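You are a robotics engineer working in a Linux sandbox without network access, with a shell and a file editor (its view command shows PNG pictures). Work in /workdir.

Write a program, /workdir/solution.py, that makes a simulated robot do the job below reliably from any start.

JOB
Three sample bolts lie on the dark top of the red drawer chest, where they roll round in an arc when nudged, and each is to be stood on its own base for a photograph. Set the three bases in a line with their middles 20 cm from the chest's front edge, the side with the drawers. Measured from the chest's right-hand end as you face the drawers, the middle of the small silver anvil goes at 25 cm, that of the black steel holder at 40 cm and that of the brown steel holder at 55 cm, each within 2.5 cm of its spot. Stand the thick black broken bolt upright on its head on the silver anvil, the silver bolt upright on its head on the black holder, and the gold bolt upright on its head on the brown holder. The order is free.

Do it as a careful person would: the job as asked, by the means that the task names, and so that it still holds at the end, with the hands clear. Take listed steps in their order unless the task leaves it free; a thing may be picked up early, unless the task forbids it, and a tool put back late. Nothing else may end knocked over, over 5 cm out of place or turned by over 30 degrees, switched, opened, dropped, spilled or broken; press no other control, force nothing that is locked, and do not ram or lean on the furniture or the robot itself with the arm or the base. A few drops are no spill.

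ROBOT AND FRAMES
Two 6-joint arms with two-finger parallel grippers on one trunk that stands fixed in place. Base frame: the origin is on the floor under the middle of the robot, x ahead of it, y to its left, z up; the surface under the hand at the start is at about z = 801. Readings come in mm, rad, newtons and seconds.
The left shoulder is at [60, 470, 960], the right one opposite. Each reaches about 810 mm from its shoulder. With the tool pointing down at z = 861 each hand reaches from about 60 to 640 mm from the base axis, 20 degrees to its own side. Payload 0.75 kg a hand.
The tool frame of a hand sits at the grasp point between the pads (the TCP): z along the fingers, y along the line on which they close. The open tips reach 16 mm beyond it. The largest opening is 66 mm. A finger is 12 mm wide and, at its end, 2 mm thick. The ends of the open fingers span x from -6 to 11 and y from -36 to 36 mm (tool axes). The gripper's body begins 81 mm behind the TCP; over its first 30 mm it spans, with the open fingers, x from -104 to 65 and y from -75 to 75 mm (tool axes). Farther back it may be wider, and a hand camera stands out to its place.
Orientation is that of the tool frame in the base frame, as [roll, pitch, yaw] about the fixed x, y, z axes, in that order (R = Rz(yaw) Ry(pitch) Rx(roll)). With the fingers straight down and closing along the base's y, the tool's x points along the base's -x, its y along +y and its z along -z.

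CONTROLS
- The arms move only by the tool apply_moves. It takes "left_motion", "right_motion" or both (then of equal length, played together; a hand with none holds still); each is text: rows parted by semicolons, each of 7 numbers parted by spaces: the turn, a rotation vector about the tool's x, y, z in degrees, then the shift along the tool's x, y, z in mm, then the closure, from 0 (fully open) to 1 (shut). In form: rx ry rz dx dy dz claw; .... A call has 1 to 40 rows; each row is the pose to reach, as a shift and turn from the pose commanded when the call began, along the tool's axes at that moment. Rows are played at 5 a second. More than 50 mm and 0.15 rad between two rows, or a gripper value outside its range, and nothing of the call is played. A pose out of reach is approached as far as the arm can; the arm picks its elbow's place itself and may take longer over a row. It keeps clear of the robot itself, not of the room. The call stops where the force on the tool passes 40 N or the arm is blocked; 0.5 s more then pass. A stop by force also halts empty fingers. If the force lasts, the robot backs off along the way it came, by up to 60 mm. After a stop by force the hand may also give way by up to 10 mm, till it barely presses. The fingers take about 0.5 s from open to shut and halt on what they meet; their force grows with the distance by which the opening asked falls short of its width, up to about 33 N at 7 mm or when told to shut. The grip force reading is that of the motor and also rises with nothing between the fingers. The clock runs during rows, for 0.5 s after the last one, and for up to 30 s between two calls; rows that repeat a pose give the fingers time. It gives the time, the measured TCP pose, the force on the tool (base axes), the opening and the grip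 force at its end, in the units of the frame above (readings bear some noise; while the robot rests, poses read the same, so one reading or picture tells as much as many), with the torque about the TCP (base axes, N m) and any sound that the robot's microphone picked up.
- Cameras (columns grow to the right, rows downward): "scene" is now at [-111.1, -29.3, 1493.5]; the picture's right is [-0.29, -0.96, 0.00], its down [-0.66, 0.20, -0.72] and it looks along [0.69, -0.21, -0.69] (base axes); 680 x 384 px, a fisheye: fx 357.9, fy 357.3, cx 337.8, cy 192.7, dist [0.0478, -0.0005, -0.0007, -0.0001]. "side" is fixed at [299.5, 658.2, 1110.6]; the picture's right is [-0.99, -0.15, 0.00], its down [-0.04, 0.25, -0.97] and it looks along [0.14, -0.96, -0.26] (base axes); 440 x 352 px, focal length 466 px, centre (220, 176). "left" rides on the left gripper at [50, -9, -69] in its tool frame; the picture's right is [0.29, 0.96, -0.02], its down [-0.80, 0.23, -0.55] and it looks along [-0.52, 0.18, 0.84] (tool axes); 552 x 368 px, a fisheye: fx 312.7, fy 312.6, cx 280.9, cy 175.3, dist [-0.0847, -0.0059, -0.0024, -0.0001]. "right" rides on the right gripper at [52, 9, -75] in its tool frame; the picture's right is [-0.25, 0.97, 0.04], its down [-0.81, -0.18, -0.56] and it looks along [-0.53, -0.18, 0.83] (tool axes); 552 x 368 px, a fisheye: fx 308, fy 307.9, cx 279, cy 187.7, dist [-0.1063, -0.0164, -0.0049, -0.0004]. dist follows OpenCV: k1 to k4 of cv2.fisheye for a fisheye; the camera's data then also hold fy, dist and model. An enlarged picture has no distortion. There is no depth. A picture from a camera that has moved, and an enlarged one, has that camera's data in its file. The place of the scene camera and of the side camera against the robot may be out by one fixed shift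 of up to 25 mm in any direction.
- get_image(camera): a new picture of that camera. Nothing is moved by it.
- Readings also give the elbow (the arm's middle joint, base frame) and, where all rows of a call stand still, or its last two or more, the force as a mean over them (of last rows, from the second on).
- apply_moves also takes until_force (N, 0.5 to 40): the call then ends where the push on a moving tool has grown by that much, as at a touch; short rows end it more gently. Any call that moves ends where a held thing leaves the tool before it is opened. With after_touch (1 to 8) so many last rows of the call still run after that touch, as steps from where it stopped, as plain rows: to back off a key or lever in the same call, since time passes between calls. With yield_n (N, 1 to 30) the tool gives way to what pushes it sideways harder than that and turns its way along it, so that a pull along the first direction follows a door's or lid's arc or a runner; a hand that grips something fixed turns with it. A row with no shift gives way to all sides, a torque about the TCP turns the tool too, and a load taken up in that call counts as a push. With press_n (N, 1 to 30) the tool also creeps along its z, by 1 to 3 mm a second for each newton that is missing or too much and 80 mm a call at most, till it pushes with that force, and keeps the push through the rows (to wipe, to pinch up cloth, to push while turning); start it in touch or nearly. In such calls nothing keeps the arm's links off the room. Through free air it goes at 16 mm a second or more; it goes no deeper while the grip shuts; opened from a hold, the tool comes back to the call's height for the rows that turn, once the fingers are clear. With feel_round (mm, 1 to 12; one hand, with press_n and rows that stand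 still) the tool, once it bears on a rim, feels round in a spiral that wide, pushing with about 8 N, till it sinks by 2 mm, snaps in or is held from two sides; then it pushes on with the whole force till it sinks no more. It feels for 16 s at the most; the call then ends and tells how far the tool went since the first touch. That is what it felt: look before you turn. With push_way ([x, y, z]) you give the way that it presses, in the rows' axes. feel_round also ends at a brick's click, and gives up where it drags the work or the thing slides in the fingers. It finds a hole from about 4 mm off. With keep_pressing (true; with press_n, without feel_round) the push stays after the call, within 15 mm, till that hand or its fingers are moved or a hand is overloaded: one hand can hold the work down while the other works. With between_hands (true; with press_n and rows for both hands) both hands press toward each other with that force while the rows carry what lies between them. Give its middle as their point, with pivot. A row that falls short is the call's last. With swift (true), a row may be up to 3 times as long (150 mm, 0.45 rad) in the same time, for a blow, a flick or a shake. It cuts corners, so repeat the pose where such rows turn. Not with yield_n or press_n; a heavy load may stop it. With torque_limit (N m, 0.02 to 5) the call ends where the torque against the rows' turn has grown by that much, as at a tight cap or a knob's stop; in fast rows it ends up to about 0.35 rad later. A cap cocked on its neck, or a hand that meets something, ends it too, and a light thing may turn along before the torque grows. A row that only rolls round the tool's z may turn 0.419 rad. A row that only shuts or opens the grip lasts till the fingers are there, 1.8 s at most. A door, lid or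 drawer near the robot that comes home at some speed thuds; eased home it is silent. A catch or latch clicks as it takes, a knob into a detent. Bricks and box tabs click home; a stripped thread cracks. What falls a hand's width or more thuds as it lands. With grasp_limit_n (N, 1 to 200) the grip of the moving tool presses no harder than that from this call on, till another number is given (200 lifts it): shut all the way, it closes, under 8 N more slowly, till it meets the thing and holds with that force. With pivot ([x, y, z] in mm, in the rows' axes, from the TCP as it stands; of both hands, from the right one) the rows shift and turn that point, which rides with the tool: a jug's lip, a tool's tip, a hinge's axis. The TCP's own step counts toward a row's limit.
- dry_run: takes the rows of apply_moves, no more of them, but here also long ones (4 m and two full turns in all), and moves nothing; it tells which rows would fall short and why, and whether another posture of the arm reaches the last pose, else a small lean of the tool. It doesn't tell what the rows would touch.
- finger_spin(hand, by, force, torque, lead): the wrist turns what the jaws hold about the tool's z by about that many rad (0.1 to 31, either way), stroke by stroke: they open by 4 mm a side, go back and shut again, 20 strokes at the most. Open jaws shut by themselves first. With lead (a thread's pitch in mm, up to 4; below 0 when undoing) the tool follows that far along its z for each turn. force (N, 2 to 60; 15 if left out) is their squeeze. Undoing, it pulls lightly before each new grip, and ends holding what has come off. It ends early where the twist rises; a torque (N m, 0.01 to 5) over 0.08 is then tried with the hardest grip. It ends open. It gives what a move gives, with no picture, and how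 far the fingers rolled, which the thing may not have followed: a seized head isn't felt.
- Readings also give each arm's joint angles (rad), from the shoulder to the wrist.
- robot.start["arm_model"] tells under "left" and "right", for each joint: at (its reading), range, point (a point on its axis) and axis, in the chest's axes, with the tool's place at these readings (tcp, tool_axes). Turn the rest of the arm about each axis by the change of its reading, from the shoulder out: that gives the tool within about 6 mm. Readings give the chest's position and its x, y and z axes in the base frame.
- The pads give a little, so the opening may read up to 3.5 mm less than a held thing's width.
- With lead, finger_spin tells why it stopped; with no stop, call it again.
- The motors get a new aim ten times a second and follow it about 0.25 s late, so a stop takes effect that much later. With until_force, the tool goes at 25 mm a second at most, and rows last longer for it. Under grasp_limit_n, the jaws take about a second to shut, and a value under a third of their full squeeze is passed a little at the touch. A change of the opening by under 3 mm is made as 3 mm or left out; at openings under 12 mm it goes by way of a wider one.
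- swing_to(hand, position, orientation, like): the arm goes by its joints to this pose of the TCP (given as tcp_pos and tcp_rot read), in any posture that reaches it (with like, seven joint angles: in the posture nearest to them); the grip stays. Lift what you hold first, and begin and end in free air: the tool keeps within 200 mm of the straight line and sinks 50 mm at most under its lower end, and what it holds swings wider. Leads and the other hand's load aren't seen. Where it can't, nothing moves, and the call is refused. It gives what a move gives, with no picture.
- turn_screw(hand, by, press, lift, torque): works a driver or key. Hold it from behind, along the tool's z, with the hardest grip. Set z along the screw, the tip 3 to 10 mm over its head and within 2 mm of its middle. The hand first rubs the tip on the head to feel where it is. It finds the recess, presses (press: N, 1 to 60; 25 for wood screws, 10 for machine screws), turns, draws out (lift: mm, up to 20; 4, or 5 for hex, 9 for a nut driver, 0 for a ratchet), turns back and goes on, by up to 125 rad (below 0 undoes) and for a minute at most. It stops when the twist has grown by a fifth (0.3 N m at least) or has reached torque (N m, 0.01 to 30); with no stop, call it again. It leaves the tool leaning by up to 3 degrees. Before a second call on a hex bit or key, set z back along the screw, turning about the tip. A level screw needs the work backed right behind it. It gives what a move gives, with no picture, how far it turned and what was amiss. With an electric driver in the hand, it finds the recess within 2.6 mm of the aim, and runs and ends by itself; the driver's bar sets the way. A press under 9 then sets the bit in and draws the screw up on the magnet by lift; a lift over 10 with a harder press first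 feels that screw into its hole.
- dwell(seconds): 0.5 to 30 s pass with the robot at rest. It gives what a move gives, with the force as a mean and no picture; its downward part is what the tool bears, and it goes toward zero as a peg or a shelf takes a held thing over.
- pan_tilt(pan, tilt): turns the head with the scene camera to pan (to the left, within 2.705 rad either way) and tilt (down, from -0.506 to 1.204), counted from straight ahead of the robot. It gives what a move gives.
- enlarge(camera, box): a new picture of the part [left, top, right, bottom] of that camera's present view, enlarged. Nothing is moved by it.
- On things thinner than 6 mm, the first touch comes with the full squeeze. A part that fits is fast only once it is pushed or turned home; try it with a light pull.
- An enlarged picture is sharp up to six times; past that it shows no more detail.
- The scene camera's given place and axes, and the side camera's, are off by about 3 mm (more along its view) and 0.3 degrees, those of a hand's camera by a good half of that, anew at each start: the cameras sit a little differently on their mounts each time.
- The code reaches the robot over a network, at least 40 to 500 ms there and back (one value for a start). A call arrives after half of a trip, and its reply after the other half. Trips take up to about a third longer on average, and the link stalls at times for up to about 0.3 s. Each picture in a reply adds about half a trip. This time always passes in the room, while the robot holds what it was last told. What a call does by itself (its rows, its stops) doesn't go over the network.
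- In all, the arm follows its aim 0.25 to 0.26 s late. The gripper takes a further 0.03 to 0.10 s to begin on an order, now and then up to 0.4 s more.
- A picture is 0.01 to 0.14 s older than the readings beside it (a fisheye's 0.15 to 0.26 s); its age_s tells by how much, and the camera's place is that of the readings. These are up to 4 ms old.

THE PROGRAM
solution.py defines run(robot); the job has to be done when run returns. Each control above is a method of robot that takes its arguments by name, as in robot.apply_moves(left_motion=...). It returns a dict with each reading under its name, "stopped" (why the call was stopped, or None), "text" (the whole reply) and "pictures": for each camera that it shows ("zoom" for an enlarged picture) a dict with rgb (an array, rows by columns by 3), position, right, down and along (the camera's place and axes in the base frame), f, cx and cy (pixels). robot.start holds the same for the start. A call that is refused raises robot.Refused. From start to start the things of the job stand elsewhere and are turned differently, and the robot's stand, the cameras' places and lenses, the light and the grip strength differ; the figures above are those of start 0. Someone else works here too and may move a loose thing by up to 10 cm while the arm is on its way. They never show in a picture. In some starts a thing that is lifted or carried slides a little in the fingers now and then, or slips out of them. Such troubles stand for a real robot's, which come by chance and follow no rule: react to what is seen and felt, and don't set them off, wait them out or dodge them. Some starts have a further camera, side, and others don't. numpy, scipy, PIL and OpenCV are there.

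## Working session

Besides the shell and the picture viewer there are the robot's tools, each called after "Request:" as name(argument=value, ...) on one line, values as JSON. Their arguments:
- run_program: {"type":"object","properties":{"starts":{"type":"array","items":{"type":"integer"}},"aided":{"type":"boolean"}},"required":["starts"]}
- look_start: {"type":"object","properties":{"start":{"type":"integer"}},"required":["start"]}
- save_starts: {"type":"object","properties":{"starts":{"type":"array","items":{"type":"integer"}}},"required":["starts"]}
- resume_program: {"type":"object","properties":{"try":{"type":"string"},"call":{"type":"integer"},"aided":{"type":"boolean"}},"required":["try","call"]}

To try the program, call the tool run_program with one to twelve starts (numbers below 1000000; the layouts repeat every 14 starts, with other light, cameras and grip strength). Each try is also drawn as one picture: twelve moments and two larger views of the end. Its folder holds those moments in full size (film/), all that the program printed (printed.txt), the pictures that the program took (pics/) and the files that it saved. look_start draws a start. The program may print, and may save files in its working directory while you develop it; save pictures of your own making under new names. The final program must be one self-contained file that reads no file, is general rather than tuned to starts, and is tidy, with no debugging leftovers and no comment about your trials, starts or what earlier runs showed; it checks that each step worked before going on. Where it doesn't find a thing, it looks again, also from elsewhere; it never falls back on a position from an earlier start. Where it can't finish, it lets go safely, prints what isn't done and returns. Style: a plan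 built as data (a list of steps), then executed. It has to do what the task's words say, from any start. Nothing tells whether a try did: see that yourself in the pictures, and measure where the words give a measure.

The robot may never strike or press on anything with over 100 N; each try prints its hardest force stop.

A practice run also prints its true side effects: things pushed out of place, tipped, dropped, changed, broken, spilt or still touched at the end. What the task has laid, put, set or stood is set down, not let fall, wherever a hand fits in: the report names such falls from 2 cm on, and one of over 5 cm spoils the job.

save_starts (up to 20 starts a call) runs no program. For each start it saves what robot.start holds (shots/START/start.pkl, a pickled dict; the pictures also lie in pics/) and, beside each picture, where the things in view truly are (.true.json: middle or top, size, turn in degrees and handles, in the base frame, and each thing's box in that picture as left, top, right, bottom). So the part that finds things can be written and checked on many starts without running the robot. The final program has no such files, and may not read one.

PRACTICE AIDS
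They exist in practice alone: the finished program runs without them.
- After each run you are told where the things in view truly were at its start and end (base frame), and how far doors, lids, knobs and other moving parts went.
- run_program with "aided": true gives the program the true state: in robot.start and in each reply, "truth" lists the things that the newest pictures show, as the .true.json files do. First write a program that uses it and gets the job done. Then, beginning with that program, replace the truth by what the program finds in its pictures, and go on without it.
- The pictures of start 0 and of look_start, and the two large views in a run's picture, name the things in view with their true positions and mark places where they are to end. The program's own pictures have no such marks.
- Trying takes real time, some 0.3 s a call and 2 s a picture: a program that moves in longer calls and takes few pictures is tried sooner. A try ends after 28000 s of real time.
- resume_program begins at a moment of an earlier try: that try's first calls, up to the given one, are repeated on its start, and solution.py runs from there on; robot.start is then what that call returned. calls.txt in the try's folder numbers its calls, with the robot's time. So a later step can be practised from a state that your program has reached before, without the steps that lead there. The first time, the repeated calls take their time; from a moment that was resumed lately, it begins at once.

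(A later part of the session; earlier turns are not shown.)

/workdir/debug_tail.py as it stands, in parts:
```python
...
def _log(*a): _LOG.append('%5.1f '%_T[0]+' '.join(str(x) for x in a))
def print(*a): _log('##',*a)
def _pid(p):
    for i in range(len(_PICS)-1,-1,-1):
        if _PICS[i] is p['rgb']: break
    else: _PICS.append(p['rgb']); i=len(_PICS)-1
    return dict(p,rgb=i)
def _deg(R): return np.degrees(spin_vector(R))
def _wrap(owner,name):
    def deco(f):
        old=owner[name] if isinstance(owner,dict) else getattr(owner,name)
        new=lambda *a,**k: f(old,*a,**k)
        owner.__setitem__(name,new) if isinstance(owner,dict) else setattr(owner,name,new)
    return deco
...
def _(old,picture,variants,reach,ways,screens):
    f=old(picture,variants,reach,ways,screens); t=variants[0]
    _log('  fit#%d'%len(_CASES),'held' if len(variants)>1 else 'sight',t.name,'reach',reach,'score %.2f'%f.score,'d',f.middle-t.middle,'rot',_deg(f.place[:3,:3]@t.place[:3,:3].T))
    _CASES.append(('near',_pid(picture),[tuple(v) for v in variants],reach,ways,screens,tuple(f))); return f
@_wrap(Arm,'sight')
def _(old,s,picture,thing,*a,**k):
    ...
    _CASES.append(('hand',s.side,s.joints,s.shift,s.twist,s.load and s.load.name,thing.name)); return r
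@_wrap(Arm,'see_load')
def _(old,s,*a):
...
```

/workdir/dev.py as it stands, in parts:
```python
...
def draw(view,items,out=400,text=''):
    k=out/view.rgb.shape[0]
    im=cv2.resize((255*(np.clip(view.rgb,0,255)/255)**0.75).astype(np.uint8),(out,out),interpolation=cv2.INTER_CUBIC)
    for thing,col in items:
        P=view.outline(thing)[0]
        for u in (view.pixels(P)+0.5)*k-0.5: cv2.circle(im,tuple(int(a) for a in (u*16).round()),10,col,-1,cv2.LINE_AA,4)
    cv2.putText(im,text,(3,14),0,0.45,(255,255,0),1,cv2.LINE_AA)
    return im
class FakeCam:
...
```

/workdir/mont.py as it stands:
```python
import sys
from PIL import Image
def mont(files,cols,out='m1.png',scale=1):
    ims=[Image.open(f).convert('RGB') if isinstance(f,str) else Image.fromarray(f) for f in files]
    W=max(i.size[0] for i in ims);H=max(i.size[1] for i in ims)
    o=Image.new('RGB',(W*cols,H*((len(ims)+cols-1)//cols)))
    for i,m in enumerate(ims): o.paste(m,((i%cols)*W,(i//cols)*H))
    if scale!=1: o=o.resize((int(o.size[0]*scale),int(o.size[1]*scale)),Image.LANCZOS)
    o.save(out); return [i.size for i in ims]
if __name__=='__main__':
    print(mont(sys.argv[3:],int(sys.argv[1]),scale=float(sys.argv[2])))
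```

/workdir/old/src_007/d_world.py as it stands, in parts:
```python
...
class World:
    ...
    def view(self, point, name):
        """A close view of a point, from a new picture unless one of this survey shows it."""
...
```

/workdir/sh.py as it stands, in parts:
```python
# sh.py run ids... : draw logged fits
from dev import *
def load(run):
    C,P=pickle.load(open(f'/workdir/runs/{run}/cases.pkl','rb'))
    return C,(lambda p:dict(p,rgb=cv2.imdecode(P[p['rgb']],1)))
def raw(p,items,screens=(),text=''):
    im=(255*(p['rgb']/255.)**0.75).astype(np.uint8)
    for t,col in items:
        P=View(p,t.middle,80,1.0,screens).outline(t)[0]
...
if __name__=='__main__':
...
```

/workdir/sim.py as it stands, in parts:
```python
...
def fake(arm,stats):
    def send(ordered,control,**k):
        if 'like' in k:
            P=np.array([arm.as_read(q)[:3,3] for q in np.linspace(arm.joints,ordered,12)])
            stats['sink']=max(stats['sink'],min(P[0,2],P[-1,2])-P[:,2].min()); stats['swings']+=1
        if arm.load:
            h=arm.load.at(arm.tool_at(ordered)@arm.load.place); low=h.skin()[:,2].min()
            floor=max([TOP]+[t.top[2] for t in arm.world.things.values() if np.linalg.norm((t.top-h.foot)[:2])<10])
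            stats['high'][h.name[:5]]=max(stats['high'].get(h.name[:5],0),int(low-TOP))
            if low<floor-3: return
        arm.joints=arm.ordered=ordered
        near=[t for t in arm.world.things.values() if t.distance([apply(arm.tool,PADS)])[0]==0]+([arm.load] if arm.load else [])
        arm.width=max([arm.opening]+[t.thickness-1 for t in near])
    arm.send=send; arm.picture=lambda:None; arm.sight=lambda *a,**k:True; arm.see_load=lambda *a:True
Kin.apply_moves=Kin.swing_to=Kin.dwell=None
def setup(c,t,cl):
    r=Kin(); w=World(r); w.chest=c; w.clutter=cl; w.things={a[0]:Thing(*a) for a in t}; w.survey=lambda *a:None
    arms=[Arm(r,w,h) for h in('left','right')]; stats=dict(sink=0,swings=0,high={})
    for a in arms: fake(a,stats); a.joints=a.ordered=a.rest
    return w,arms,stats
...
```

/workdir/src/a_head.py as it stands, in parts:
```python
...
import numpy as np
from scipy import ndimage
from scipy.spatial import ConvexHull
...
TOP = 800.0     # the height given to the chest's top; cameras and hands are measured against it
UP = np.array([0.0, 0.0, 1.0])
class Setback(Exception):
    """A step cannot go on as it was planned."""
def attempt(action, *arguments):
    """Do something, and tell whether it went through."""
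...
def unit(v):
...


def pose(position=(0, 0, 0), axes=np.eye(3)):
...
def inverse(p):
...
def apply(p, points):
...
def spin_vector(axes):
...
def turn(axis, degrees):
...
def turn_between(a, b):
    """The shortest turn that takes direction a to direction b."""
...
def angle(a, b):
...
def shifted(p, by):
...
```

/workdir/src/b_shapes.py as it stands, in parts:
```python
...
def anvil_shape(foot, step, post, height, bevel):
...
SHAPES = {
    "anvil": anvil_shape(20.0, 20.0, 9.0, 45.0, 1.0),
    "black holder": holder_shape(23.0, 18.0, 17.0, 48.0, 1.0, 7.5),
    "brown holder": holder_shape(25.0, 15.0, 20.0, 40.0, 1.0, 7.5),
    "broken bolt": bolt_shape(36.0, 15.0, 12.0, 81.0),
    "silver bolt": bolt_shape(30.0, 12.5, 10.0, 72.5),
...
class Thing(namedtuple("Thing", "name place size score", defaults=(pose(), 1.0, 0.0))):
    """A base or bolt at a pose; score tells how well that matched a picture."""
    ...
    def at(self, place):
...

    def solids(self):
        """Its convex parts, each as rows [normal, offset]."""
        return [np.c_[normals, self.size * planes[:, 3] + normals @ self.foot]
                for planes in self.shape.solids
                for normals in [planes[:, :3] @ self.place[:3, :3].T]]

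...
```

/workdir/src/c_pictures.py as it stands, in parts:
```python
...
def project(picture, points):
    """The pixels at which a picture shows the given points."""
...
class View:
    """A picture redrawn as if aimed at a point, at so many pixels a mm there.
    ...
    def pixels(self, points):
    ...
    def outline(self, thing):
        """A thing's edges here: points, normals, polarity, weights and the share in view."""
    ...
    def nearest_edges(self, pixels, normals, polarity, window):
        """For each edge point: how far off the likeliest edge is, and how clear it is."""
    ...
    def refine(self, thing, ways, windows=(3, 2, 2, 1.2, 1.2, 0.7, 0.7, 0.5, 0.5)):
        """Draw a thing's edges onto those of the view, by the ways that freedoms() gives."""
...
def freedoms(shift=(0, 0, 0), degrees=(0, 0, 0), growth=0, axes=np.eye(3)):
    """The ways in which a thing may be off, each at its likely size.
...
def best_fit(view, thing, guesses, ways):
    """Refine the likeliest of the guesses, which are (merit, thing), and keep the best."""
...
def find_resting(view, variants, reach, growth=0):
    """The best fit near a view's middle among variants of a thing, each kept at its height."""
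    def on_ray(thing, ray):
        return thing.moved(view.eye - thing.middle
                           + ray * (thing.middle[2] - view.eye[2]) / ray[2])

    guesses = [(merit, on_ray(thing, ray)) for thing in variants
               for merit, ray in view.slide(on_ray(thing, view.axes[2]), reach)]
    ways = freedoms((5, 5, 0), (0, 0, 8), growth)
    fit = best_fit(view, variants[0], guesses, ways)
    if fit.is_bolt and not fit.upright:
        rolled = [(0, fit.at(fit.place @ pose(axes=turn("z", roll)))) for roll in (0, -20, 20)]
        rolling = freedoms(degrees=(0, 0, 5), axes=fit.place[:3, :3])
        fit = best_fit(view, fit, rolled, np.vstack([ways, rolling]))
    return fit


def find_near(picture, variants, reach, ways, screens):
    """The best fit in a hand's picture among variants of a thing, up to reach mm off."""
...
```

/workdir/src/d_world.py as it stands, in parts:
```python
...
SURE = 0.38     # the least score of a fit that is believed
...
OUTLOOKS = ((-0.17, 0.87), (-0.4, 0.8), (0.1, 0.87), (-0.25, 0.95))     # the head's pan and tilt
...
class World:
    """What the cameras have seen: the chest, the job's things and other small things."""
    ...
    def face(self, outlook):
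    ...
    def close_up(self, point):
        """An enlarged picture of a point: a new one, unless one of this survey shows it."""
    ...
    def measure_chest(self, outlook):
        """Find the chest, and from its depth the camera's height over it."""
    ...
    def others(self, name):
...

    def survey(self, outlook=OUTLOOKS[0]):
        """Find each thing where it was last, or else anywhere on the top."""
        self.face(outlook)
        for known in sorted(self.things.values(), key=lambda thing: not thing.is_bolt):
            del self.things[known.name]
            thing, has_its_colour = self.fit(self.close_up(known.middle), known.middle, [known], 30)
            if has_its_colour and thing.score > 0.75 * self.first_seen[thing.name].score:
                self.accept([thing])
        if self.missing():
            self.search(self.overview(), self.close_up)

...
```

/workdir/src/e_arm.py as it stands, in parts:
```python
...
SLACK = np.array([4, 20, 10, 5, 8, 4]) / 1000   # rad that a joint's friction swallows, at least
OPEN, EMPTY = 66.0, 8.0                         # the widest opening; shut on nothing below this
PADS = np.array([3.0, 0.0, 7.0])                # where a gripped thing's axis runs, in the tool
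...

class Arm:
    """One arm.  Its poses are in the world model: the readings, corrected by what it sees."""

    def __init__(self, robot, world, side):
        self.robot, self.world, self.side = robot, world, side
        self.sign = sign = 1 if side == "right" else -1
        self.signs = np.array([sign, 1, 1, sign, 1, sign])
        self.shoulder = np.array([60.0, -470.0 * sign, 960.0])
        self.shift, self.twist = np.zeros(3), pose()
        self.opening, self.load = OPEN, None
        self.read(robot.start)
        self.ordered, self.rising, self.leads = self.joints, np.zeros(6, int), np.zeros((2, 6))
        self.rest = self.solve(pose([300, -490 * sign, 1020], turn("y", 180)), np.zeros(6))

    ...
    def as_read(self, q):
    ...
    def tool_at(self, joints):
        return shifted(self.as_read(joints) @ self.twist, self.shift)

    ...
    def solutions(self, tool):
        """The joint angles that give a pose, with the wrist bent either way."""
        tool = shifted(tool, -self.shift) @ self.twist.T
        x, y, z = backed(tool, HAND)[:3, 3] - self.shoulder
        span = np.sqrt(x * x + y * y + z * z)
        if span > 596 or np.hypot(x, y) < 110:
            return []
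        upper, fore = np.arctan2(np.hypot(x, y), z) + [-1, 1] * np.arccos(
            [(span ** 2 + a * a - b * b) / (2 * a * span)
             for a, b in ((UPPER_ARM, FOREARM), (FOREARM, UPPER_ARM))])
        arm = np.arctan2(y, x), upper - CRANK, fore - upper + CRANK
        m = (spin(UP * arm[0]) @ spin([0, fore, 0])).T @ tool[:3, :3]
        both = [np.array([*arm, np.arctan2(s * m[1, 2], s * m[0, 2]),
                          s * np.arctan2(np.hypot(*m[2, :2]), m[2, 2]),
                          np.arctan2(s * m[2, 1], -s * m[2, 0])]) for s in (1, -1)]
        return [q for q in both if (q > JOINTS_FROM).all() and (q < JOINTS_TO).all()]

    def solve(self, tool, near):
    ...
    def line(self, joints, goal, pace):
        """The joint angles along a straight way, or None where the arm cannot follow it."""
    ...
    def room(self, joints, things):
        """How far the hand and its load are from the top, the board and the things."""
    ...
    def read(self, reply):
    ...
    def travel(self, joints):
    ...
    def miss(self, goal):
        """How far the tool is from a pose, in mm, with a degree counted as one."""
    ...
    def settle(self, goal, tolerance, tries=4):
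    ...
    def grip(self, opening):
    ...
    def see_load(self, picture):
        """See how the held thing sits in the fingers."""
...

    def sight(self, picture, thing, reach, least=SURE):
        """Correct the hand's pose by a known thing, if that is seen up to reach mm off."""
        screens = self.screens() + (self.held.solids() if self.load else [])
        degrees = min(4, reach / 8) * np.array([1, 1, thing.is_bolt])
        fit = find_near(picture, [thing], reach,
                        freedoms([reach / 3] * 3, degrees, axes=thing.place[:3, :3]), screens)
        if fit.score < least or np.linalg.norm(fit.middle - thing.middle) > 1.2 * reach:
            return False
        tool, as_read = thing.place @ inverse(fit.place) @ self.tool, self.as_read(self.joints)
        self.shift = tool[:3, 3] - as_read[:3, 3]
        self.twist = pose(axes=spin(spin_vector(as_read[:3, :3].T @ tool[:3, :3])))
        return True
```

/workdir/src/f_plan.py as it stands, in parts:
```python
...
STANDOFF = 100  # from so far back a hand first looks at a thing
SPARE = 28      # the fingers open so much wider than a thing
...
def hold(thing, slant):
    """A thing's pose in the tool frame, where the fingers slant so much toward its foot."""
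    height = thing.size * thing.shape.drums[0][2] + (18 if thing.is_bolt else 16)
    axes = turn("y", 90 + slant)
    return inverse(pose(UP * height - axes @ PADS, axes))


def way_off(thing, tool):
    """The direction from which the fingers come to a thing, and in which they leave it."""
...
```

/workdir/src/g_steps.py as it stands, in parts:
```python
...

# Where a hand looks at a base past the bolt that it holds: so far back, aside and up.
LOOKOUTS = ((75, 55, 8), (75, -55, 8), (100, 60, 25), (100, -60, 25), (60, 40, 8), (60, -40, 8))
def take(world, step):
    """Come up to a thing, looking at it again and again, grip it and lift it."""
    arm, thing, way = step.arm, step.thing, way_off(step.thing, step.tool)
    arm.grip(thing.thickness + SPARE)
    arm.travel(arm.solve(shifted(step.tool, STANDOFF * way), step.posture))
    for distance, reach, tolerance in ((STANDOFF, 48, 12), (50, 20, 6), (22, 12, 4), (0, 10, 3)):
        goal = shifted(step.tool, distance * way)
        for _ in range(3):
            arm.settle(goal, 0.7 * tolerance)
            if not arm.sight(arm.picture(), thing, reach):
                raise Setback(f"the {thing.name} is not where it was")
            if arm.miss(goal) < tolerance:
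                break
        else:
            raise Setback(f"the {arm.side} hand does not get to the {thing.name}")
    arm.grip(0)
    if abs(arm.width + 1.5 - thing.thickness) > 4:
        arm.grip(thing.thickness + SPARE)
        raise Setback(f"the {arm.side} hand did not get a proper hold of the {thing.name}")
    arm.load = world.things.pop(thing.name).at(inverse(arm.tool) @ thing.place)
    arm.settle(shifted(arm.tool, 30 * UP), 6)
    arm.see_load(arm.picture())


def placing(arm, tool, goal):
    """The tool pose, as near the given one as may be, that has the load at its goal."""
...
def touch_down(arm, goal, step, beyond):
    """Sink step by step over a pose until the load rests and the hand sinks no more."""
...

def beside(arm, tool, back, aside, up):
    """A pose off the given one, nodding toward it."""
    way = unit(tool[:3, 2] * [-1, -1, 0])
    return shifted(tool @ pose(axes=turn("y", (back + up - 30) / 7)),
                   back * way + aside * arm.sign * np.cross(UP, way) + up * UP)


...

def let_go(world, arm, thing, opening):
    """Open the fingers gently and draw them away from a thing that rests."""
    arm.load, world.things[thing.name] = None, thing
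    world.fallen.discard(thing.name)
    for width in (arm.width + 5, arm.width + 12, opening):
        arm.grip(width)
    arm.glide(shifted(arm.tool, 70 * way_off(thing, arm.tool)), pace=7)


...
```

```bash
cd /workdir && W=190 ./lg 008_start1 534 590 'anvil|hand|load|grip|glide' | sed 's/ lead .*F/ F/' ; W=190 ./lg 008_start0 378 425 'anvil|hand|load|grip'
```

```text
534.2 load at 32.8 [0.2 -0.7 -0.9] slant 13.6 side -0.0 w 21.7
534.2 fit#531 sight anvil reach 36 score 0.54 d [10.6 -23.6 -6.8] rot [-1.6 -2.4 -0.]
534.2 hand True right shift [-8.7 1.6 7.2] twist [2.7 -2.1 7.1] foot-top [-105.5 44.7 18.4] tilt [10. 1.5]
537.7 glide r by [56.8 -18.7 -6.8] miss [-1.3 2.1 -0.6] [-0.2 0.2 0.7] z 894.1 F [-10.9, -3.3, 6.0]
539.1 load at 32.6 [0.3 -1. -1.4] slant 13.8 side -0.0 w 21.4
539.1 fit#537 sight anvil reach 14 score 0.58 d [-1.6 2.6 3.4] rot [0.8 -0.3 0.]
539.1 hand True right shift [-6.7 -0.1 3.7] twist [2.9 -1.5 6.5] foot-top [-43. 26.1 7.9] tilt [1.9 1.5]
542.2 glide r by [41.7 -27. 1.9] miss [-0.1 0.2 1.] [0.3 -0.3 -0.] z 893.4 F [-11.2, -2.4, 4.9]
543.7 load at 32.6 [0.3 -0.6 -1.2] slant 13.8 side 0.0 w 21.4
543.7 fit#543 sight anvil reach 5 score 0.00 d [0. 0. 0.] rot [0. 0. 0.]
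543.7 hand False right shift [-6.7 -0.1 3.7] twist [2.9 -1.5 6.5] foot-top [0.1 1. 11.] tilt [-0.4 -0.2]
545.7 glide r by [0.1 -0.9 -7.] miss [0.1 -0.1 -1.6] [0.2 0.1 -0.3] z 884.9 F [-10.6, -3.7, 5.8]
547.1 glide r by [-0.1 0.1 1.6] miss [0.3 0.4 -1.8] [-0. 0.2 0.2] z 884.6 F [-6.7, -1.8, -8.7]
548.5 glide r by [-0.3 -0.4 1.8] miss [0.8 -1. -2.2] [-0.4 0.1 -0.2] z 884.3 F [4.1, 0.1, -12.2]
549.8 glide r by [-0.8 1. 2.2] miss [-0.2 -0.2 -3.] [-0.1 0.4 -0.2] z 883.5 F [8.0, 1.3, -13.1]
551.2 load at 32.5 [0.3 -0.4 -1.3] slant 13.6 side -0.1 w 21.4
551.2 fit#552 sight anvil reach 5 score 0.24 d [0.7 1.8 0.4] rot [-0.1 0.1 -0.]
551.2 hand False right shift [-6.7 -0.1 3.7] twist [2.9 -1.5 6.5] foot-top [-0.8 -0.1 1.1] tilt [0.6 0.1]
553.3 glide r by [0.4 0.1 2.8] miss [-0.1 1. -2.2] [-0.1 0.4 0.3] z 884.1 F [8.7, 2.7, -13.8]
554.6 glide r by [0.1 -1. 2.2] miss [0.3 -0.4 -1.] [0.1 0. -0.2] z 885.3 F [11.8, 3.9, -15.5]
556.1 load at 32.2 [0.2 -0.7 -0.8] slant 13.1 side -0.2 w 21.4
556.1 fit#559 sight anvil reach 5 score 0.36 d [1.4 2. 1.6] rot [0. 0.1 -0.]
556.1 hand True right shift [-8.2 -2. 2.] twist [2.9 -1.6 6.5] foot-top [-0.8 -2.3 1.7] tilt [0.5 -0.]
558.2 glide r by [0.5 2.3 2.3] miss [0.3 -1.1 1.8] [0.1 -0.1 -0.2] z 887.8 F [-4.0, -2.6, -17.1]
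559.5 glide r by [-0.3 1.1 -1.8] miss [-0. 0.7 3.3] [0.1 -0.4 0.2] z 889.2 F [-11.8, -3.9, 5.6]
561.0 glide r by [0. -0.7 -3.3] miss [-0.1 0.6 -0.5] [-0.2 0.1 0.2] z 885.5 F [-12.1, -4.6, 3.8]
562.4 load at 32.4 [0.3 -0.5 -1.4] slant 13.5 side -0.2 w 21.4
562.4 fit#567 sight anvil reach 5 score 0.40 d [1.4 0.8 0.2] rot [0.1 0.1 0.]
562.4 hand True right shift [-9.7 -2.7 1.9] twist [2.9 -1.6 6.4] foot-top [-2.1 -0.3 2.5] tilt [-0.3 0.1]
564.5 glide r by [2.3 0.2 -2.] miss [0.6 -0.7 0.8] [0.1 -0.2 -0.4] z 883.6 F [-12.5, -5.9, 3.9]
565.8 glide r by [-0.6 0.7 -2.] miss [0.4 0.3 -0.2] [-0. -0. -0.1] z 881.4 F [-10.9, -4.2, 5.0]
567.2 glide r by [-0.4 -0.3 -2.] miss [0.3 0.7 1.9] [0.1 -0.2 0.1] z 881.3 F [-11.8, -2.8, 7.4]
568.5 glide r by [-0.3 -0.7 -2.] miss [0.5 0.9 2.] [0.2 -0.6 0.2] z 881.3 F [-9.0, -2.1, 9.4]
569.8 glide r by [-0.5 -0.9 -2.] miss [0.3 1.3 1.9] [0.3 -0.6 0.5] z 881.2 F [-9.8, -1.5, 7.6]
572.4 load at 32.0 [0.3 -0.6 -1.5] slant 12.3 side -0.2 w 21.4
572.4 fit#578 sight anvil reach 5 score 0.31 d [1.1 0.4 -0.] rot [0.3 0.1 0.]
572.4 hand True right shift [-11. -2.9 1.9] twist [3. -1.6 6.1] foot-top [-0.2 1.2 -0.3] tilt [0.6 0.4]
575.1 grip 26.4 26.4 0.1 moved [-0.4 -0.3 -1.7]
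576.6 grip 33.4 33.5 0.1 moved [0. 0. 0.]
578.3 grip 66.0 66.0 0.0 moved [0. 0. 0.]
581.7 glide r by [-63.7 -24. 16.3] miss [2.4 1.9 7.9] [0.7 -1. 0.1] z 903.9 F [11.7, 4.3, -10.6]
589.0 survey anvil 0.51 [199 251 0] black 0.68 [202 401 0] broke 0.63 [194 251 45] d[-5.3 -0.1 0.] brown 0.73 [201 547 0] gold 0.49 [200 548 40] silve 0.62 [202 402 48] missing set()
589.0 survey anvil 0.51 [199 251 0] black 0.68 [202 401 0] broke 0.63 [194 251 45] brown 0.73 [201 547 0] gold 0.50 [200 548 40] silve 0.62 [202 402 48] missing set()
378.4 load at 31.3 [0.2 -0.6 -0.5] slant 20.8 side 0.9 w 23.5
378.4 fit#513 sight anvil reach 36 score 0.60 d [10.6 -2.6 -10.7] rot [0.8 -2.2 -0.]
378.4 hand True right shift [1.4 14.8 9.8] twist [0.4 -0.4 -3.4] foot-top [-63.3 -75.7 22.2] tilt [9. 3.]
381.9 load at 31.5 [0.3 -0.5 -0.7] slant 20.3 side 0.8 w 23.5
381.9 fit#519 sight anvil reach 14 score 0.74 d [-5.6 -2. 2.1] rot [-0.4 -0.4 -0.]
381.9 hand True right shift [7.4 16.3 7.4] twist [0.2 -0.2 -2.9] foot-top [-11. -49.2 8.5] tilt [2.7 0.6]
388.3 load at 31.6 [0.2 -0.6 -0.7] slant 20.3 side 0.8 w 23.5
388.3 fit#528 sight anvil reach 5 score 0.73 d [-0.3 2.7 1.1] rot [-0.1 -0. 0.]
388.3 hand True right shift [7.8 13.5 6.2] twist [0.2 -0.2 -2.9] foot-top [-0.6 -3.4 5.] tilt [0.5 -0.]
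390.8 load at 31.4 [0.2 -0.5 -0.6] slant 20.3 side 0.7 w 23.5
390.8 fit#534 sight anvil reach 5 score 0.72 d [-0.4 0.7 -0.8] rot [-0.3 0.2 0.]
390.8 hand True right shift [8. 12.5 7.] twist [0.1 -0.4 -2.7] foot-top [1.5 -0.7 11.7] tilt [-0.2 -0.6]
396.3 load at 31.8 [0.2 -0.4 -0.4] slant 20.4 side 0.7 w 23.5
396.3 fit#543 sight anvil reach 5 score 0.65 d [0.2 0. 0.4] rot [0.2 -0. -0.]
396.3 hand True right shift [7.8 12.7 6.6] twist [0.1 -0.4 -2.8] foot-top [-1.1 1.2 5.] tilt [0.1 0.]
398.8 load at 31.6 [0.2 -0.3 -0.7] slant 20.5 side 0.7 w 23.5
398.8 fit#549 sight anvil reach 5 score 0.69 d [0.2 -0.5 0.1] rot [-0.1 0.2 -0.]
398.8 hand True right shift [7.4 13.1 6.5] twist [0.1 -0.5 -2.8] foot-top [-0.7 0.6 3.8] tilt [-0.3 -0.]
407.2 load at 31.6 [0.2 -0.4 -0.5] slant 20.2 side 0.7 w 23.5
407.2 fit#561 sight anvil reach 5 score 0.65 d [1.5 0.6 -0.4] rot [0.1 -0.5 0.]
407.2 hand True right shift [6.4 12.7 7.] twist [0.1 -0. -2.7] foot-top [0.2 -0.1 0.2] tilt [0.5 -0.]
409.0 grip 28.5 28.6 0.1 moved [0.9 0.5 0.9]
410.4 grip 35.5 35.4 0.0 moved [0.1 -0.6 -0.5]
411.9 grip 66.0 66.0 0.1 moved [0.2 0.1 0.8]
420.8 survey anvil 0.52 [201 251 0] black 0.67 [201 401 0] broke 0.68 [198 250 45] d[-2.8 -1.1 0.] brown 0.70 [203 546 0] gold 0.64 [203 545 39] silve 0.70 [201 402 48] missing set()
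420.8 survey anvil 0.53 [201 251 0] black 0.68 [201 401 0] broke 0.68 [199 250 45] brown 0.70 [203 546 0] gold 0.64 [203 545 39] silve 0.70 [201 402 48] missing set()
```

```bash
cd /workdir && cat > t5.py <<'EOF'
from sh import *
import dev
def resid(view,t,sel):
    P,N,pol,w,_=view.outline(t); px=view.pixels(P); off,cl=view.nearest_edges(px,N,pol,2.0)
    L=apply(inverse(t.place),P)/t.size; ax=t.foot+np.outer((P-t.foot)@t.axis,t.axis)
    out=((px-view.pixels(ax))*N).sum(1)/np.linalg.norm(px-view.pixels(ax),axis=1)
    r=[]
    for lo,hi in sel:
        m=(L[:,2]>lo)&(L[:,2]<hi)&(np.abs(out)>0.8)&(cl>0.5)
        sd=np.sign(np.cross(P-ax,view.eye-ax)@t.axis)
        v=[np.median((off*np.sign(out))[m&(sd==k)])/view.density if (m&(sd==k)).sum()>2 else np.nan for k in(-1,1)]
        r.append(np.mean(v))
    return np.array(r)
for run in sys.argv[1:]:
    C,pic=load(run); R={}
    for i,c in enumerate(C):
        if c[0]=='near' and c[6][3]>0.45:
            t=Thing(*c[6])
            if t.name=='anvil': sel=((2,18),(22,43))
            elif t.name=='broken bolt': sel=((2,13),(17,45),(45,60),(60,80))
            else: continue
            v=View(pic(c[1]),t.middle,60,4.0,c[5]); R.setdefault((t.name,len(c[2])>1),[]).append(resid(v,t,sel))
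    for k,v in R.items(): print(run,k,len(v),np.nanmedian(v,0),np.nanstd(v,0))
EOF
python t5.py 008_start0 008_start1 008_start2 2>/dev/null; python - <<'EOF'
import sys; sys.path.insert(0,'/workdir')
from sh import *
C,pic=load('008_start0'); ims=[]
for i in (381,519,549,560,561):
    c=C[i]; t=Thing(*c[6]); v=View(pic(c[1]),t.middle if i in(381,560) else t.top,50 if i==560 else 32,6.0,c[5]); ims.append(draw(v,[(t,(0,255,0))],400,str(i)))
c=[c for c in C if c[0]=='survey'][-1]; T={a[0]:Thing(*a) for a in c[4]}; t=T['broken bolt']
p=min((pic(p) for p in c[1]),key=lambda p:np.abs(project(p,t.foot)-len(p['rgb'])/2).max())
ims.append(draw(View(p,t.foot+10*UP,60,3.3),[(t,(0,255,0)),(T['anvil'],(255,0,0))],400))
mont(ims,3)
EOF
```

```text
008_start0 ('anvil', False) 15 [-0.16  0.31] [0.16 0.24]
008_start0 ('anvil', True) 3 [0.03  nan] [0.05  nan]
008_start0 ('broken bolt', False) 4 [ 0.01 -0.06  0.14 -0.39] [0.07 0.12 0.1  0.11]
008_start0 ('broken bolt', True) 8 [-0.05 -0.35   nan   nan] [0.04 0.06  nan  nan]
008_start1 ('anvil', False) 8 [-0.02  0.06] [0.03 0.24]
008_start1 ('anvil', True) 2 [-0.03   nan] [0.01  nan]
008_start1 ('broken bolt', False) 9 [ 0.04 -0.11  0.1  -0.39] [0.05 0.13 0.28 0.16]
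008_start1 ('broken bolt', True) 13 [-0.03 -0.21   nan   nan] [0.04 0.04  nan  nan]
008_start2 ('anvil', False) 10 [-0.22  0.15] [0.12 0.25]
008_start2 ('anvil', True) 2 [0.04  nan] [0.13  nan]
008_start2 ('broken bolt', False) 9 [ 0.09 -0.15 -0.12 -0.39] [0.06 0.21 0.23 0.11]
008_start2 ('broken bolt', True) 13 [-0.02 -0.22   nan   nan] [0.03 0.05  nan  nan]
```

View /workdir/m1.png

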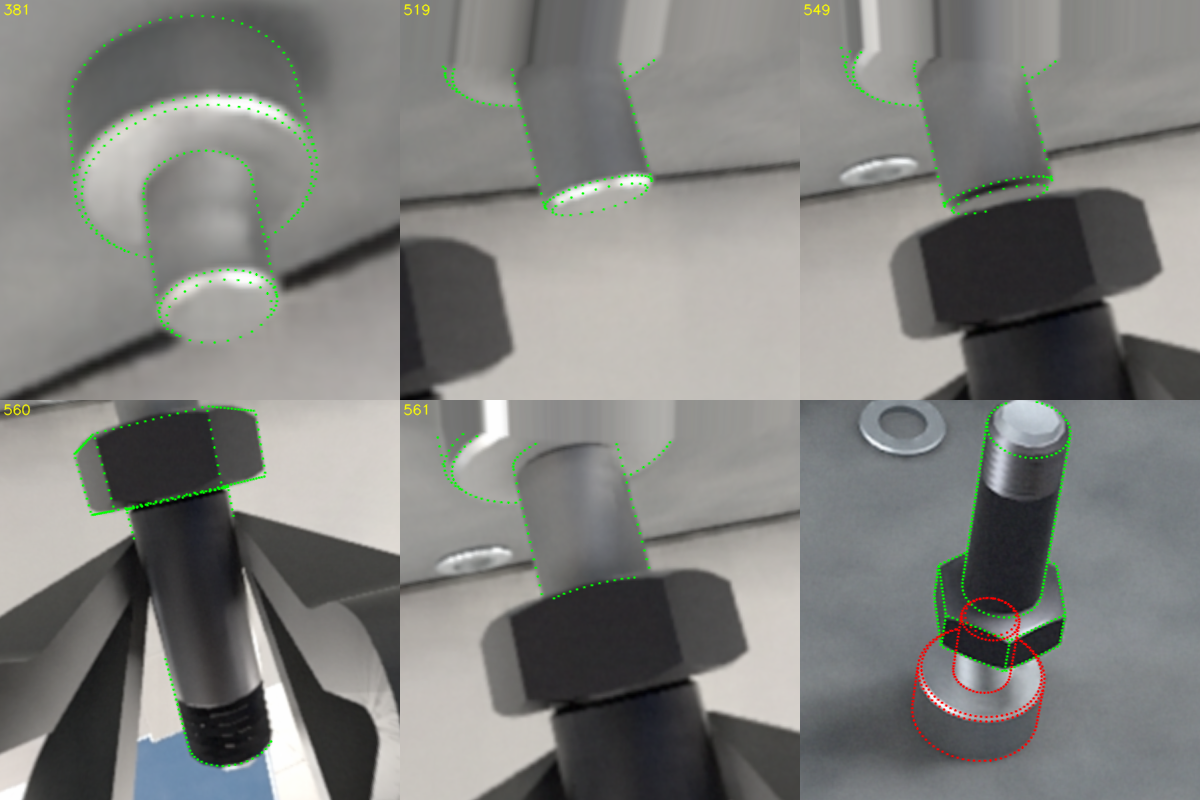

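```bash
cd /workdir && cat > t6.py <<'EOF'
from sh import *
import dev
V=[]
for run in sys.argv[1:]:
    C,pic=load(run)
    for i,c in enumerate(C):
        if c[0]=='near' and c[6][3]>0.45 and c[6][0]=='anvil' and len(c[5])==2 and len(c[2])==1:
            t=Thing(*c[6]); V.append((View(pic(c[1]),t.middle,45,3.0,c[5]),t))
S=[]
W=pickle.load(open('worlds.pkl','rb'))
for s in W:
    r=FakeCam(s); w=World(r); w.measure_chest(OUTLOOKS[0]); t=[Thing(*a) for a in W[s][1] if a[0]=='anvil'][0]
    S.append((View(w.close_up(t.middle),t.middle,45,3.0),t))
print(len(V),len(S))
base=[20,20,9.0,45,1.0]
def ev(p):
    dev.SHAPES['anvil']=anvil_shape(*p)
    a=[v.refine(t,freedoms((3,3,3),(2,2,0)),(1,.7,.5,.4,.4)) for v,t in V]; b=[v.refine(t,freedoms((3,3,0),(0,0,0),.05),(1,.7,.5,.4,.4)) for v,t in S]
    return np.mean([x.score for x in a]),np.mean([x.score for x in b]),np.mean([x.size/t.size for x,(v,t) in zip(b,S)])
for k,vals in ((2,(9,9.2,9.4,9.6,9.8)),(3,(44.5,45,45.5)),(1,(19.5,20,20.5)),(4,(.7,1,1.4))):
    res=[ev(base[:k]+[v]+base[k+1:]) for v in vals]; print(k,[(v,np.round(r,3).tolist()) for v,r in zip(vals,res)]); base[k]=vals[int(np.argmax([r[0]+r[1] for r in res]))]
EOF
python t6.py 007_start0 008_start0 008_start1 008_start2
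```

```text
22 15
2 [(9, [0.564, 0.607, 0.998]), (9.2, [0.59, 0.639, 0.998]), (9.4, [0.602, 0.654, 0.997]), (9.6, [0.598, 0.651, 0.994]), (9.8, [0.566, 0.623, 0.99])]
3 [(44.5, [0.592, 0.639, 1.001]), (45, [0.602, 0.654, 0.997]), (45.5, [0.603, 0.654, 0.993])]
1 [(19.5, [0.593, 0.642, 0.988]), (20, [0.603, 0.654, 0.993]), (20.5, [0.594, 0.654, 0.997])]
4 [(0.7, [0.554, 0.618, 0.994]), (1, [0.603, 0.654, 0.993]), (1.4, [0.624, 0.663, 0.995])]
```

```bash
cd /workdir && sed -i 's/anvil_shape(20.0, 20.0, 9.0, 45.0, 1.0)/anvil_shape(20.0, 20.0, 9.5, 45.0, 1.4)/; s/bolt_shape(36.0, 15.0, 12.0, 81.0)/bolt_shape(36.0, 15.0, 11.85, 81.0)/' src/b_shapes.py && cat > t7.py <<'EOF'
from sh import *
r=FakeCam(0); A={s:Arm(r,None,s) for s in('left','right')}
def dif(a,b): return np.r_[b[:3,3]-a[:3,3],np.degrees(spin_vector(b[:3,:3]@a[:3,:3].T))]
def J(a,q): return np.c_[np.array([dif(a.as_read(q),a.as_read(q+n)) for n in np.radians(np.eye(6))]).T,np.eye(6,3)]
D=[]
for run in sys.argv[1:]:
    C,_=load(run)
    for side,a in A.items():
        G=[]
        for i,c in enumerate(C):
            if c[0]=='hand' and c[1]==side and C[i-1][6][3]>0.45:
                key=(c[5],c[6]); e=dif(a.as_read(c[2]),shifted(a.as_read(c[2])@c[4],c[3]))
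                if G and G[-1][0]==key: G.pop()
                G.append((key,c[2],e))
        D.append((run,a,G))
def test(prior,show=False):
  E=[]
  for run,a,G in D:
    for k in range(1,len(G)):
        H=np.diag(1/np.array(prior)**2); b=np.zeros(9)
        for key,q,e in G[:k]:
            w=1/np.array([3,3,3,1,1,1 if 'bolt' in key[1] else 1e3])**2; j=J(a,q); H+=(j.T*w)@j; b+=(j.T*w)@e
        x=np.linalg.solve(H,b); key,q,e=G[k]; p=J(a,q)@x; res=G[k-1][2]-J(a,G[k-1][1])@x
        E.append([np.linalg.norm(v[:3]) for v in (e-G[k-1][2],e-p,e-p-res)])
        if show: print(run[-1],a.side[0],key[1][:6],'L' if key[0] else ' ',(e-G[k-1][2])[:3].round(),(e-p).round(),x.round(1) if k==len(G)-1 else '')
  return np.sqrt((np.array(E)**2).mean(0)),np.max(E,0)
test([1,1,1.5,3,3,3,12,12,12],True)
for p in ([1,1,1.5,3,3,3,12,12,12],[.5,.5,.5,3,3,3,12,12,12],[2,2,2,2,2,2,12,12,12],[1,1,1,2,2,4,15,15,15]): print(p,test(p))
EOF
python t7.py 008_start0 008_start1 008_start2 | tr -s ' '
```

```text
0 l gold b [ -6. -12. 6.] [-3. -3. 4. -1. 0. 0.] 
0 l brown L [17. 13. -6.] [ 2. 0. -2. -0. 1. -6.] [ 1.3 -0.2 -0.1 -2.7 0.5 -1.7 3.7 14.9 -1.3]
0 r silver [ 3. -1. -5.] [ 1. 1. 2. 1. -3. 2.] 
0 r black L [-6. -1. 9.] [ 4. -3. -3. -1. 0. -0.] 
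0 r anvil [ 5. 2. -5.] [-2. 1. -0. -0. 3. -0.] 
0 r broken [ 2. -4. -7.] [-0. 1. -1. 0. -0. 1.] 
0 r anvil L [-3. 2. 11.] [ 3. -0. -0. -1. 2. -1.] [ 0.6 -0.2 -0.2 -0.2 -2.1 -2.5 1.6 7. -2. ]
1 l gold b [-1. -4. -4.] [-0. -3. 4. 1. -1. 1.] 
1 l brown L [-3. 3. 6.] [ 4. 1. -5. 1. -0. -1.] [ -0.5 -0.1 -0.2 -0.2 -2.7 -0.5 -7.9 -13.9 -4.5]
1 r silver [ 8. -4. -7.] [ 4. -3. 1. -6. -2. -3.] 
1 r black L [-15. 9. 9.] [-1. 1. -7. 1. -0. -4.] 
1 r anvil [15. -7. -3.] [ 2. 3. 0. -1. 1. -2.] 
1 r broken [ 0. -6. -6.] [ 2. 1. 3. -0. -1. -0.] 
1 r anvil L [-10. 25. 7.] [ 1. 10. -3. -0. 0. -6.] 
1 r broken [ 10. -25. -6.] [ 2. -0. 2. -0. -1. 0.] 
1 r anvil L [-5. 20. 9.] [ 8. 2. -2. 0. 1. -6.] [ 1. -0.9 0.5 -2.9 -2.6 6.3 -9.4 -16.8 -7.9]
2 l gold b [-4. 3. 1.] [-4. 3. 2. 1. -1. 1.] 
2 l brown L [ 7. -5. 2.] [ 6. -2. 2. 0. 1. 0.] [ 0.3 -0.2 0.3 0.5 -0.4 -1.2 -7.6 7.3 2.1]
2 r silver [-3. 10. 7.] [-1. 2. 6. -2. -0. -2.] 
2 r black L [ 17. -13. -8.] [ 7. 0. -4. 0. 1. 4.] 
2 r silver [-16. 13. 9.] [ 0. 1. 3. -1. -1. -0.] 
2 r black L [ 15. -14. -11.] [ 1. -1. -4. 2. 0. 4.] 
2 r silver [-16. 13. 9.] [-1. 1. 3. -0. -1. 0.] 
2 r black L [ 12. -22. -6.] [ -4. -10. 0. 1. -1. 4.] 
2 r silver [-9. 23. 9.] [ 3. 2. 2. 0. -1. -0.] 
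2 r black L [ 7. -14. -10.] [-1. -2. -2. -0. -1. 5.] 
2 r anvil [-11. 11. 2.] [-5. 4. 0. 0. 2. 3.] 
2 r broken [1. 6. 5.] [-2. 2. 2. 0. -0. 0.] 
2 r anvil L [ 14. -17. -17.] [ 5. 2. -8. 5. -4. 6.] 
2 r broken [-14. 17. 16.] [-2. 2. 3. 0. 0. 0.] 
2 r anvil L [ 11. -18. -7.] [-3. 1. 1. -2. 4. 5.] [-0.1 -2. -0. 3.1 2.1 5.7 0.3 1.4 -5.5]
[1, 1, 1.5, 3, 3, 3, 12, 12, 12] (array([18.38, 5.63, 7.18]), array([28. , 10.88, 11.85]))
[0.5, 0.5, 0.5, 3, 3, 3, 12, 12, 12] (array([18.38, 5.81, 7.49]), array([28. , 11.13, 12.91]))
[2, 2, 2, 2, 2, 2, 12, 12, 12] (array([18.38, 5.66, 7.17]), array([28. , 11.12, 11.61]))
[1, 1, 1, 2, 2, 4, 15, 15, 15] (array([18.38, 5.78, 7.3 ]), array([28. , 11.3 , 11.96]))
```

```bash
cd /workdir && cat > ed.py <<'EOF'
def sub(f,a,b):
    f=f if '/' in f else 'src/'+f
    s=open(f).read(); assert s.count(a)==1,(f,a,s.count(a)); open(f,'w').write(s.replace(a,b))
def cut(f,a,z,b):
    f=f if '/' in f else 'src/'+f
    s=open(f).read(); i=s.index(a); j=s.index(z,i) if z else len(s); open(f,'w').write(s[:i]+b+s[j:])
EOF
python - <<'EOF'
from ed import *
sub('e_arm.py','''class Arm:
    """One arm.  Its poses are in the world model: the readings, corrected by what it sees."""
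''','''# At these joint readings a known thing was seen so in the tool frame, so far from where expected.
Sighting = namedtuple("Sighting", "joints thing seen surprise")


class Arm:
    """One arm.  Its poses are in the world model: the readings, corrected by what it sees.

    The joints' offsets are fitted to all sightings; shift and twist take up what they
    leave of the latest one.
    """
''')
sub('e_arm.py','''        self.shift, self.twist = np.zeros(3), pose()
''','''        self.sightings, self.offsets, self.shift, self.twist = [], np.zeros(6), np.zeros(3), pose()
''')
sub('e_arm.py','self.as_read(joints) @ self.twist','self.as_read(joints + self.offsets) @ self.twist')
sub('e_arm.py','''np.arctan2(s * m[2, 1], -s * m[2, 0])]) for s in (1, -1)]''','''np.arctan2(s * m[2, 1], -s * m[2, 0])]) - self.offsets for s in (1, -1)]''')
cut('e_arm.py','    def sight(self',None,'''    def sight(self, picture, thing, reach, least=SURE):
        """The sighting of a thing up to reach mm from where it is expected, or None."""
        screens = self.screens() + (self.held.solids() if self.load else [])
        tilt = min(4, reach / 8)
        ways = freedoms([reach / 3] * 3, [tilt, tilt, 5 * thing.is_bolt], axes=thing.place[:3, :3])
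        fit = find_near(picture, thing.rolls(), reach, ways, screens)
        surprise = np.linalg.norm(fit.middle - thing.middle)
        if fit.score < least or surprise > 1.3 * reach:
            return None
        return Sighting(self.joints, thing, fit.at(inverse(self.tool) @ fit.place), surprise)

    def misfits(self, errors):
        """How ill joint offsets (6, in degrees) and a shift (3) agree with the sightings."""
        rows = [errors / LIKELY_ERRORS]
        for joints, thing, seen, _ in self.sightings:
            tool = shifted(self.as_read(joints + np.radians(errors[:6])), errors[6:])
            seen = seen.at(tool @ seen.place)
            rows += [(seen.middle - thing.middle) / 3, np.degrees(seen.axis - thing.axis)]
        return np.concatenate(rows)

    def correct(self, sighting):
        """Make the model of the arm agree with a sighting."""
        joints, thing, seen, _ = sighting
        self.sightings = [s for s in self.sightings if s.thing is not thing] + [sighting]
        errors = optimize.least_squares(self.misfits, np.zeros(9), loss="soft_l1", f_scale=2).x
        self.offsets = np.radians(errors[:6])
        tool = self.as_read(joints + self.offsets)
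        self.twist = pose(axes=turn_between(seen.axis, thing.axis @ tool[:3, :3]))
        self.shift = thing.middle - apply(tool @ self.twist, seen.middle)
''')
sub('e_arm.py','''OPEN, EMPTY =''','''LIKELY_ERRORS = np.array([1, 1, 1.5, 3, 3, 3, 12, 12, 12])  # of the joints (degrees), of the shoulder
OPEN, EMPTY =''')
sub('a_head.py','from scipy import ndimage','from scipy import ndimage, optimize')
sub('b_shapes.py','''    def solids(self):
        """Its convex''','''    def rolls(self):
        """The thing as it is and, where that shows, rolled about its axis."""
        return [self.at(self.place @ pose(axes=turn("z", roll)))
                for roll in ((0, -20, 20) if self.is_bolt else (0,))]

    def solids(self):
        """Its convex''')
sub('c_pictures.py','''        rolled = [(0, fit.at(fit.place @ pose(axes=turn("z", roll)))) for roll in (0, -20, 20)]
''','')
sub('c_pictures.py','best_fit(view, fit, rolled, np','best_fit(view, fit, [(0, rolled) for rolled in fit.rolls()], np')
sub('d_world.py','''    def survey(self, outlook=OUTLOOKS[0]):
        """Find each thing where it was last, or else anywhere on the top."""
        self.face(outlook)
''','''    def still_there(self, known):
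        """Whether the scene camera shows a thing where it was."""
        self.face(OUTLOOKS[0])
        thing, has_its_colour = self.fit(self.close_up(known.middle), known.middle, [known], 6)
        return has_its_colour and np.linalg.norm(thing.middle - known.middle) < 4

    def survey(self):
        """Find each thing where it was last, or else anywhere on the top."""
        self.face(OUTLOOKS[0])
''')
sub('f_plan.py','(18 if thing.is_bolt else 16)','(17 if thing.is_bolt else 16)')
cut('g_steps.py','# Where a hand looks at a base','    arm.grip(0)','''def sight(arm, thing, *reaches):
    """Look for a thing with the hand's camera, near where it is expected and then farther."""
    picture = arm.picture()
    if arm.load:
        arm.see_load(picture)
    for reach in reaches:
        if sighting := arm.sight(picture, thing, reach):
            return sighting
    raise Setback(f"the {arm.side} hand does not see the {thing.name} where it was")


def first_look(world, arm, thing):
    """Sight a thing; the scene camera tells whether a surprise is due to it or to the hand."""
    sighting = sight(arm, thing, 48, 80)
    if (sighting.surprise > 12 or not arm.sightings) and not world.still_there(thing):
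        arm.travel(arm.rest)
        if not world.still_there(thing):
            raise Setback(f"the {thing.name} has been moved")
        arm.travel(sighting.joints)
    arm.correct(sighting)


def take(world, step):
    """Come up to a thing, looking at it again and again, grip it and lift it."""
    arm, thing, way = step.arm, step.thing, way_off(step.thing, step.tool)
    arm.grip(thing.thickness + SPARE)
    standoff = shifted(step.tool, STANDOFF * way)
    arm.travel(arm.solve(standoff, step.posture))
    first_look(world, arm, thing)
    arm.settle(standoff, 15)
    for distance, reach, tolerance in ((50, 20, 7), (22, 12, 4), (0, 10, 3)):
        goal = shifted(step.tool, distance * way)
        for _ in range(3):
            arm.settle(goal, 0.7 * tolerance)
            sighting = sight(arm, thing, reach)
            arm.correct(sighting)
            if arm.miss(goal) < tolerance:
                break
        else:
            raise Setback(f"the {arm.side} hand does not get to the {thing.name}")
''')
sub('g_steps.py','''    arm.load = world.things.pop(thing.name).at(inverse(arm.tool) @ thing.place)
''','''    arm.load = sighting.seen
    del world.things[thing.name]
''')
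cut('g_steps.py','def beside(','def let_go','''def beside(arm, tool, back, aside, up, nod=0):
    """A pose off the given one, with the fingers nodding down by so many degrees."""
    way = unit(tool[:3, 2] * [-1, -1, 0])
    return shifted(tool @ pose(axes=turn("y", nod)),
                   back * way + aside * arm.sign * np.cross(UP, way) + up * UP)


def come_beside(world, arm, posture, goal, base, side):
    """Carry a bolt up to its base from one side, where it does not hide the base."""
    tool = arm.tool_at(posture)
    for up, nod in itertools.product((-5, 10, 25), (15, 10, 5, 0)):
        far, near = (85, 55 * side, up, nod), (30, 50 * side, up, min(nod, (up + 5) / 2))
        paths = [arm.line(posture, beside(arm, tool, *place), 20) for place in (far, near)]
        if all(paths) and min(arm.room(q, world.others(base.name)) for q in sum(paths, [])) > 18:
            break
    else:
        raise Setback(f"there is no room on that side of the {base.name}")
    arm.travel(paths[0][-1])
    sighting = sight(arm, base, 30, 50)
    if sighting.surprise > 15 and not world.still_there(base):
        raise Setback(f"the {base.name} seems to have been moved")
    arm.correct(sighting)
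    arm.settle(beside(arm, placing(arm, tool, goal), *near), 4)
    arm.correct(sight(arm, base, 14))
    arm.settle(beside(arm, placing(arm, tool, goal), 27, 45 * side, 12), 3)


def set_on_base(world, arm, posture, goal, base):
    """Bring a held bolt over its base, with both in the hand's view, and lower it."""
    def look():
        picture = arm.picture()
        arm.see_load(picture)
        if sighting := arm.sight(picture, base, 5, least=0.3):
            arm.correct(sighting)
        return placing(arm, tool, goal)

    tool = arm.tool_at(posture)
    if not any(arm.width > EMPTY and attempt(come_beside, world, arm, posture, goal, base, side)
               for side in (1, -1)):
        raise Setback(f"the {goal.name} did not get to the {base.name}")
    aim = placing(arm, tool, goal)
    for height, tolerance in ((10, 3), (4, 1.5)):
        for _ in range(3):
            arm.settle(shifted(aim, height * UP), 0.8 * tolerance)
            aim = look()
            if arm.miss(shifted(aim, height * UP)) < tolerance:
                break
    touch_down(arm, aim, 2, 10)
    look()
    if np.linalg.norm((arm.held.foot - base.top)[:2]) > 4.5 or angle(arm.held.axis, UP) > 5:
        raise Setback(f"the {goal.name} does not stand squarely on the {base.name}")


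''')
cut('./debug_tail.py',"@_wrap(Arm,'sight')","@_wrap(Arm,'see_load')",'''@_wrap(Arm,'correct')
def _(old,s,g):
    old(s,g)
    _log('     hand',s.side,'offs',np.degrees(s.offsets),'shift',s.shift,'twist',_deg(s.twist[:3,:3]),*(('foot-top',s.held.foot-g.thing.top,'tilt',np.degrees(s.held.axis[:2])) if s.load else ()))
    _CASES.append(('hand',s.side,g.joints,tuple(g.thing),tuple(g.seen),s.load and tuple(s.held)))
@_wrap(World,'still_there')
def _(old,s,t):
    r=old(s,t); _log('  still_there#%d'%(len(_CASES)-1),t.name,r,'%.2f'%_CASES[-1][2][3]); return r
@_wrap(globals(),'let_go')
def _(old,world,arm,thing,opening):
    if thing.foot[2]>TOP+30:
        world.close_ups=[]; _CASES.append(('rest',_pid(world.close_up(thing.middle)),tuple(arm.held),arm.tool,arm.width))
    old(world,arm,thing,opening)
''')
sub('./debug_tail.py',"'held' if len(variants)>1","'held' if len(variants)>3")
sub('./debug_tail.py',"l[9:90]","l[9:70].replace('the ','')")
sub('./sim.py',"arm.sight=lambda *a,**k:True;","arm.sight=lambda p,t,*a,**k:Sighting(arm.joints,t,t.at(inverse(arm.tool)@t.place),0);")
sub('./sim.py',"w.survey=lambda *a:None","w.survey=w.still_there=lambda *a:True")
EOF
python sim.py | cut -c1-150; ./build.sh debug_tail.py
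```

```text
0 2.6 sink 6 46 {'black': 30, 'brown': 30, 'gold ': 52, 'silve': 60, 'anvil': 30, 'broke': 57}
1 1.6 sink 6 43 {'black': 30, 'brown': 30, 'gold ': 52, 'silve': 60, 'anvil': 30, 'broke': 58}
2 2.0 sink 5 45 {'black': 30, 'brown': 30, 'gold ': 52, 'silve': 60, 'anvil': 30, 'broke': 60}
3 5.1 sink 5 41 {'black': 30, 'brown': 30, 'gold ': 53, 'silve': 62, 'anvil': 30, 'broke': 55}
4 8.2 sink 7 49 {'black': 30, 'brown': 30, 'gold ': 52, 'silve': 60, 'anvil': 30, 'broke': 59}
5 7.9 sink 6 46 {'black': 30, 'brown': 30, 'gold ': 51, 'silve': 58, 'anvil': 30, 'broke': 60}
6 1.8 sink 6 43 {'black': 30, 'brown': 30, 'gold ': 51, 'silve': 59, 'anvil': 30, 'broke': 57}
7 5.6 sink 5 49 {'black': 30, 'brown': 30, 'gold ': 51, 'silve': 59, 'anvil': 30, 'broke': 58}
8 2.6 sink 6 46 {'black': 30, 'brown': 30, 'gold ': 50, 'silve': 58, 'anvil': 30, 'broke': 59}
9 1.8 sink 5 44 {'black': 30, 'brown': 30, 'gold ': 52, 'silve': 60, 'anvil': 30, 'broke': 54}
10 5.7 sink 7 45 {'black': 30, 'brown': 30, 'gold ': 52, 'silve': 61, 'anvil': 30, 'broke': 56}
11 5.9 sink 5 45 {'black': 30, 'brown': 30, 'gold ': 52, 'silve': 60, 'anvil': 30, 'broke': 54}
12 2.6 sink 5 47 {'black': 30, 'brown': 30, 'gold ': 50, 'silve': 58, 'anvil': 30, 'broke': 55}
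13 5.7 sink 6 46 {'black': 30, 'brown': 30, 'gold ': 52, 'silve': 60, 'anvil': 30, 'broke': 55}
17 4.3 sink 6 45 {'black': 30, 'brown': 30, 'gold ': 53, 'silve': 61, 'anvil': 30, 'broke': 55}
1484 solution.py
```

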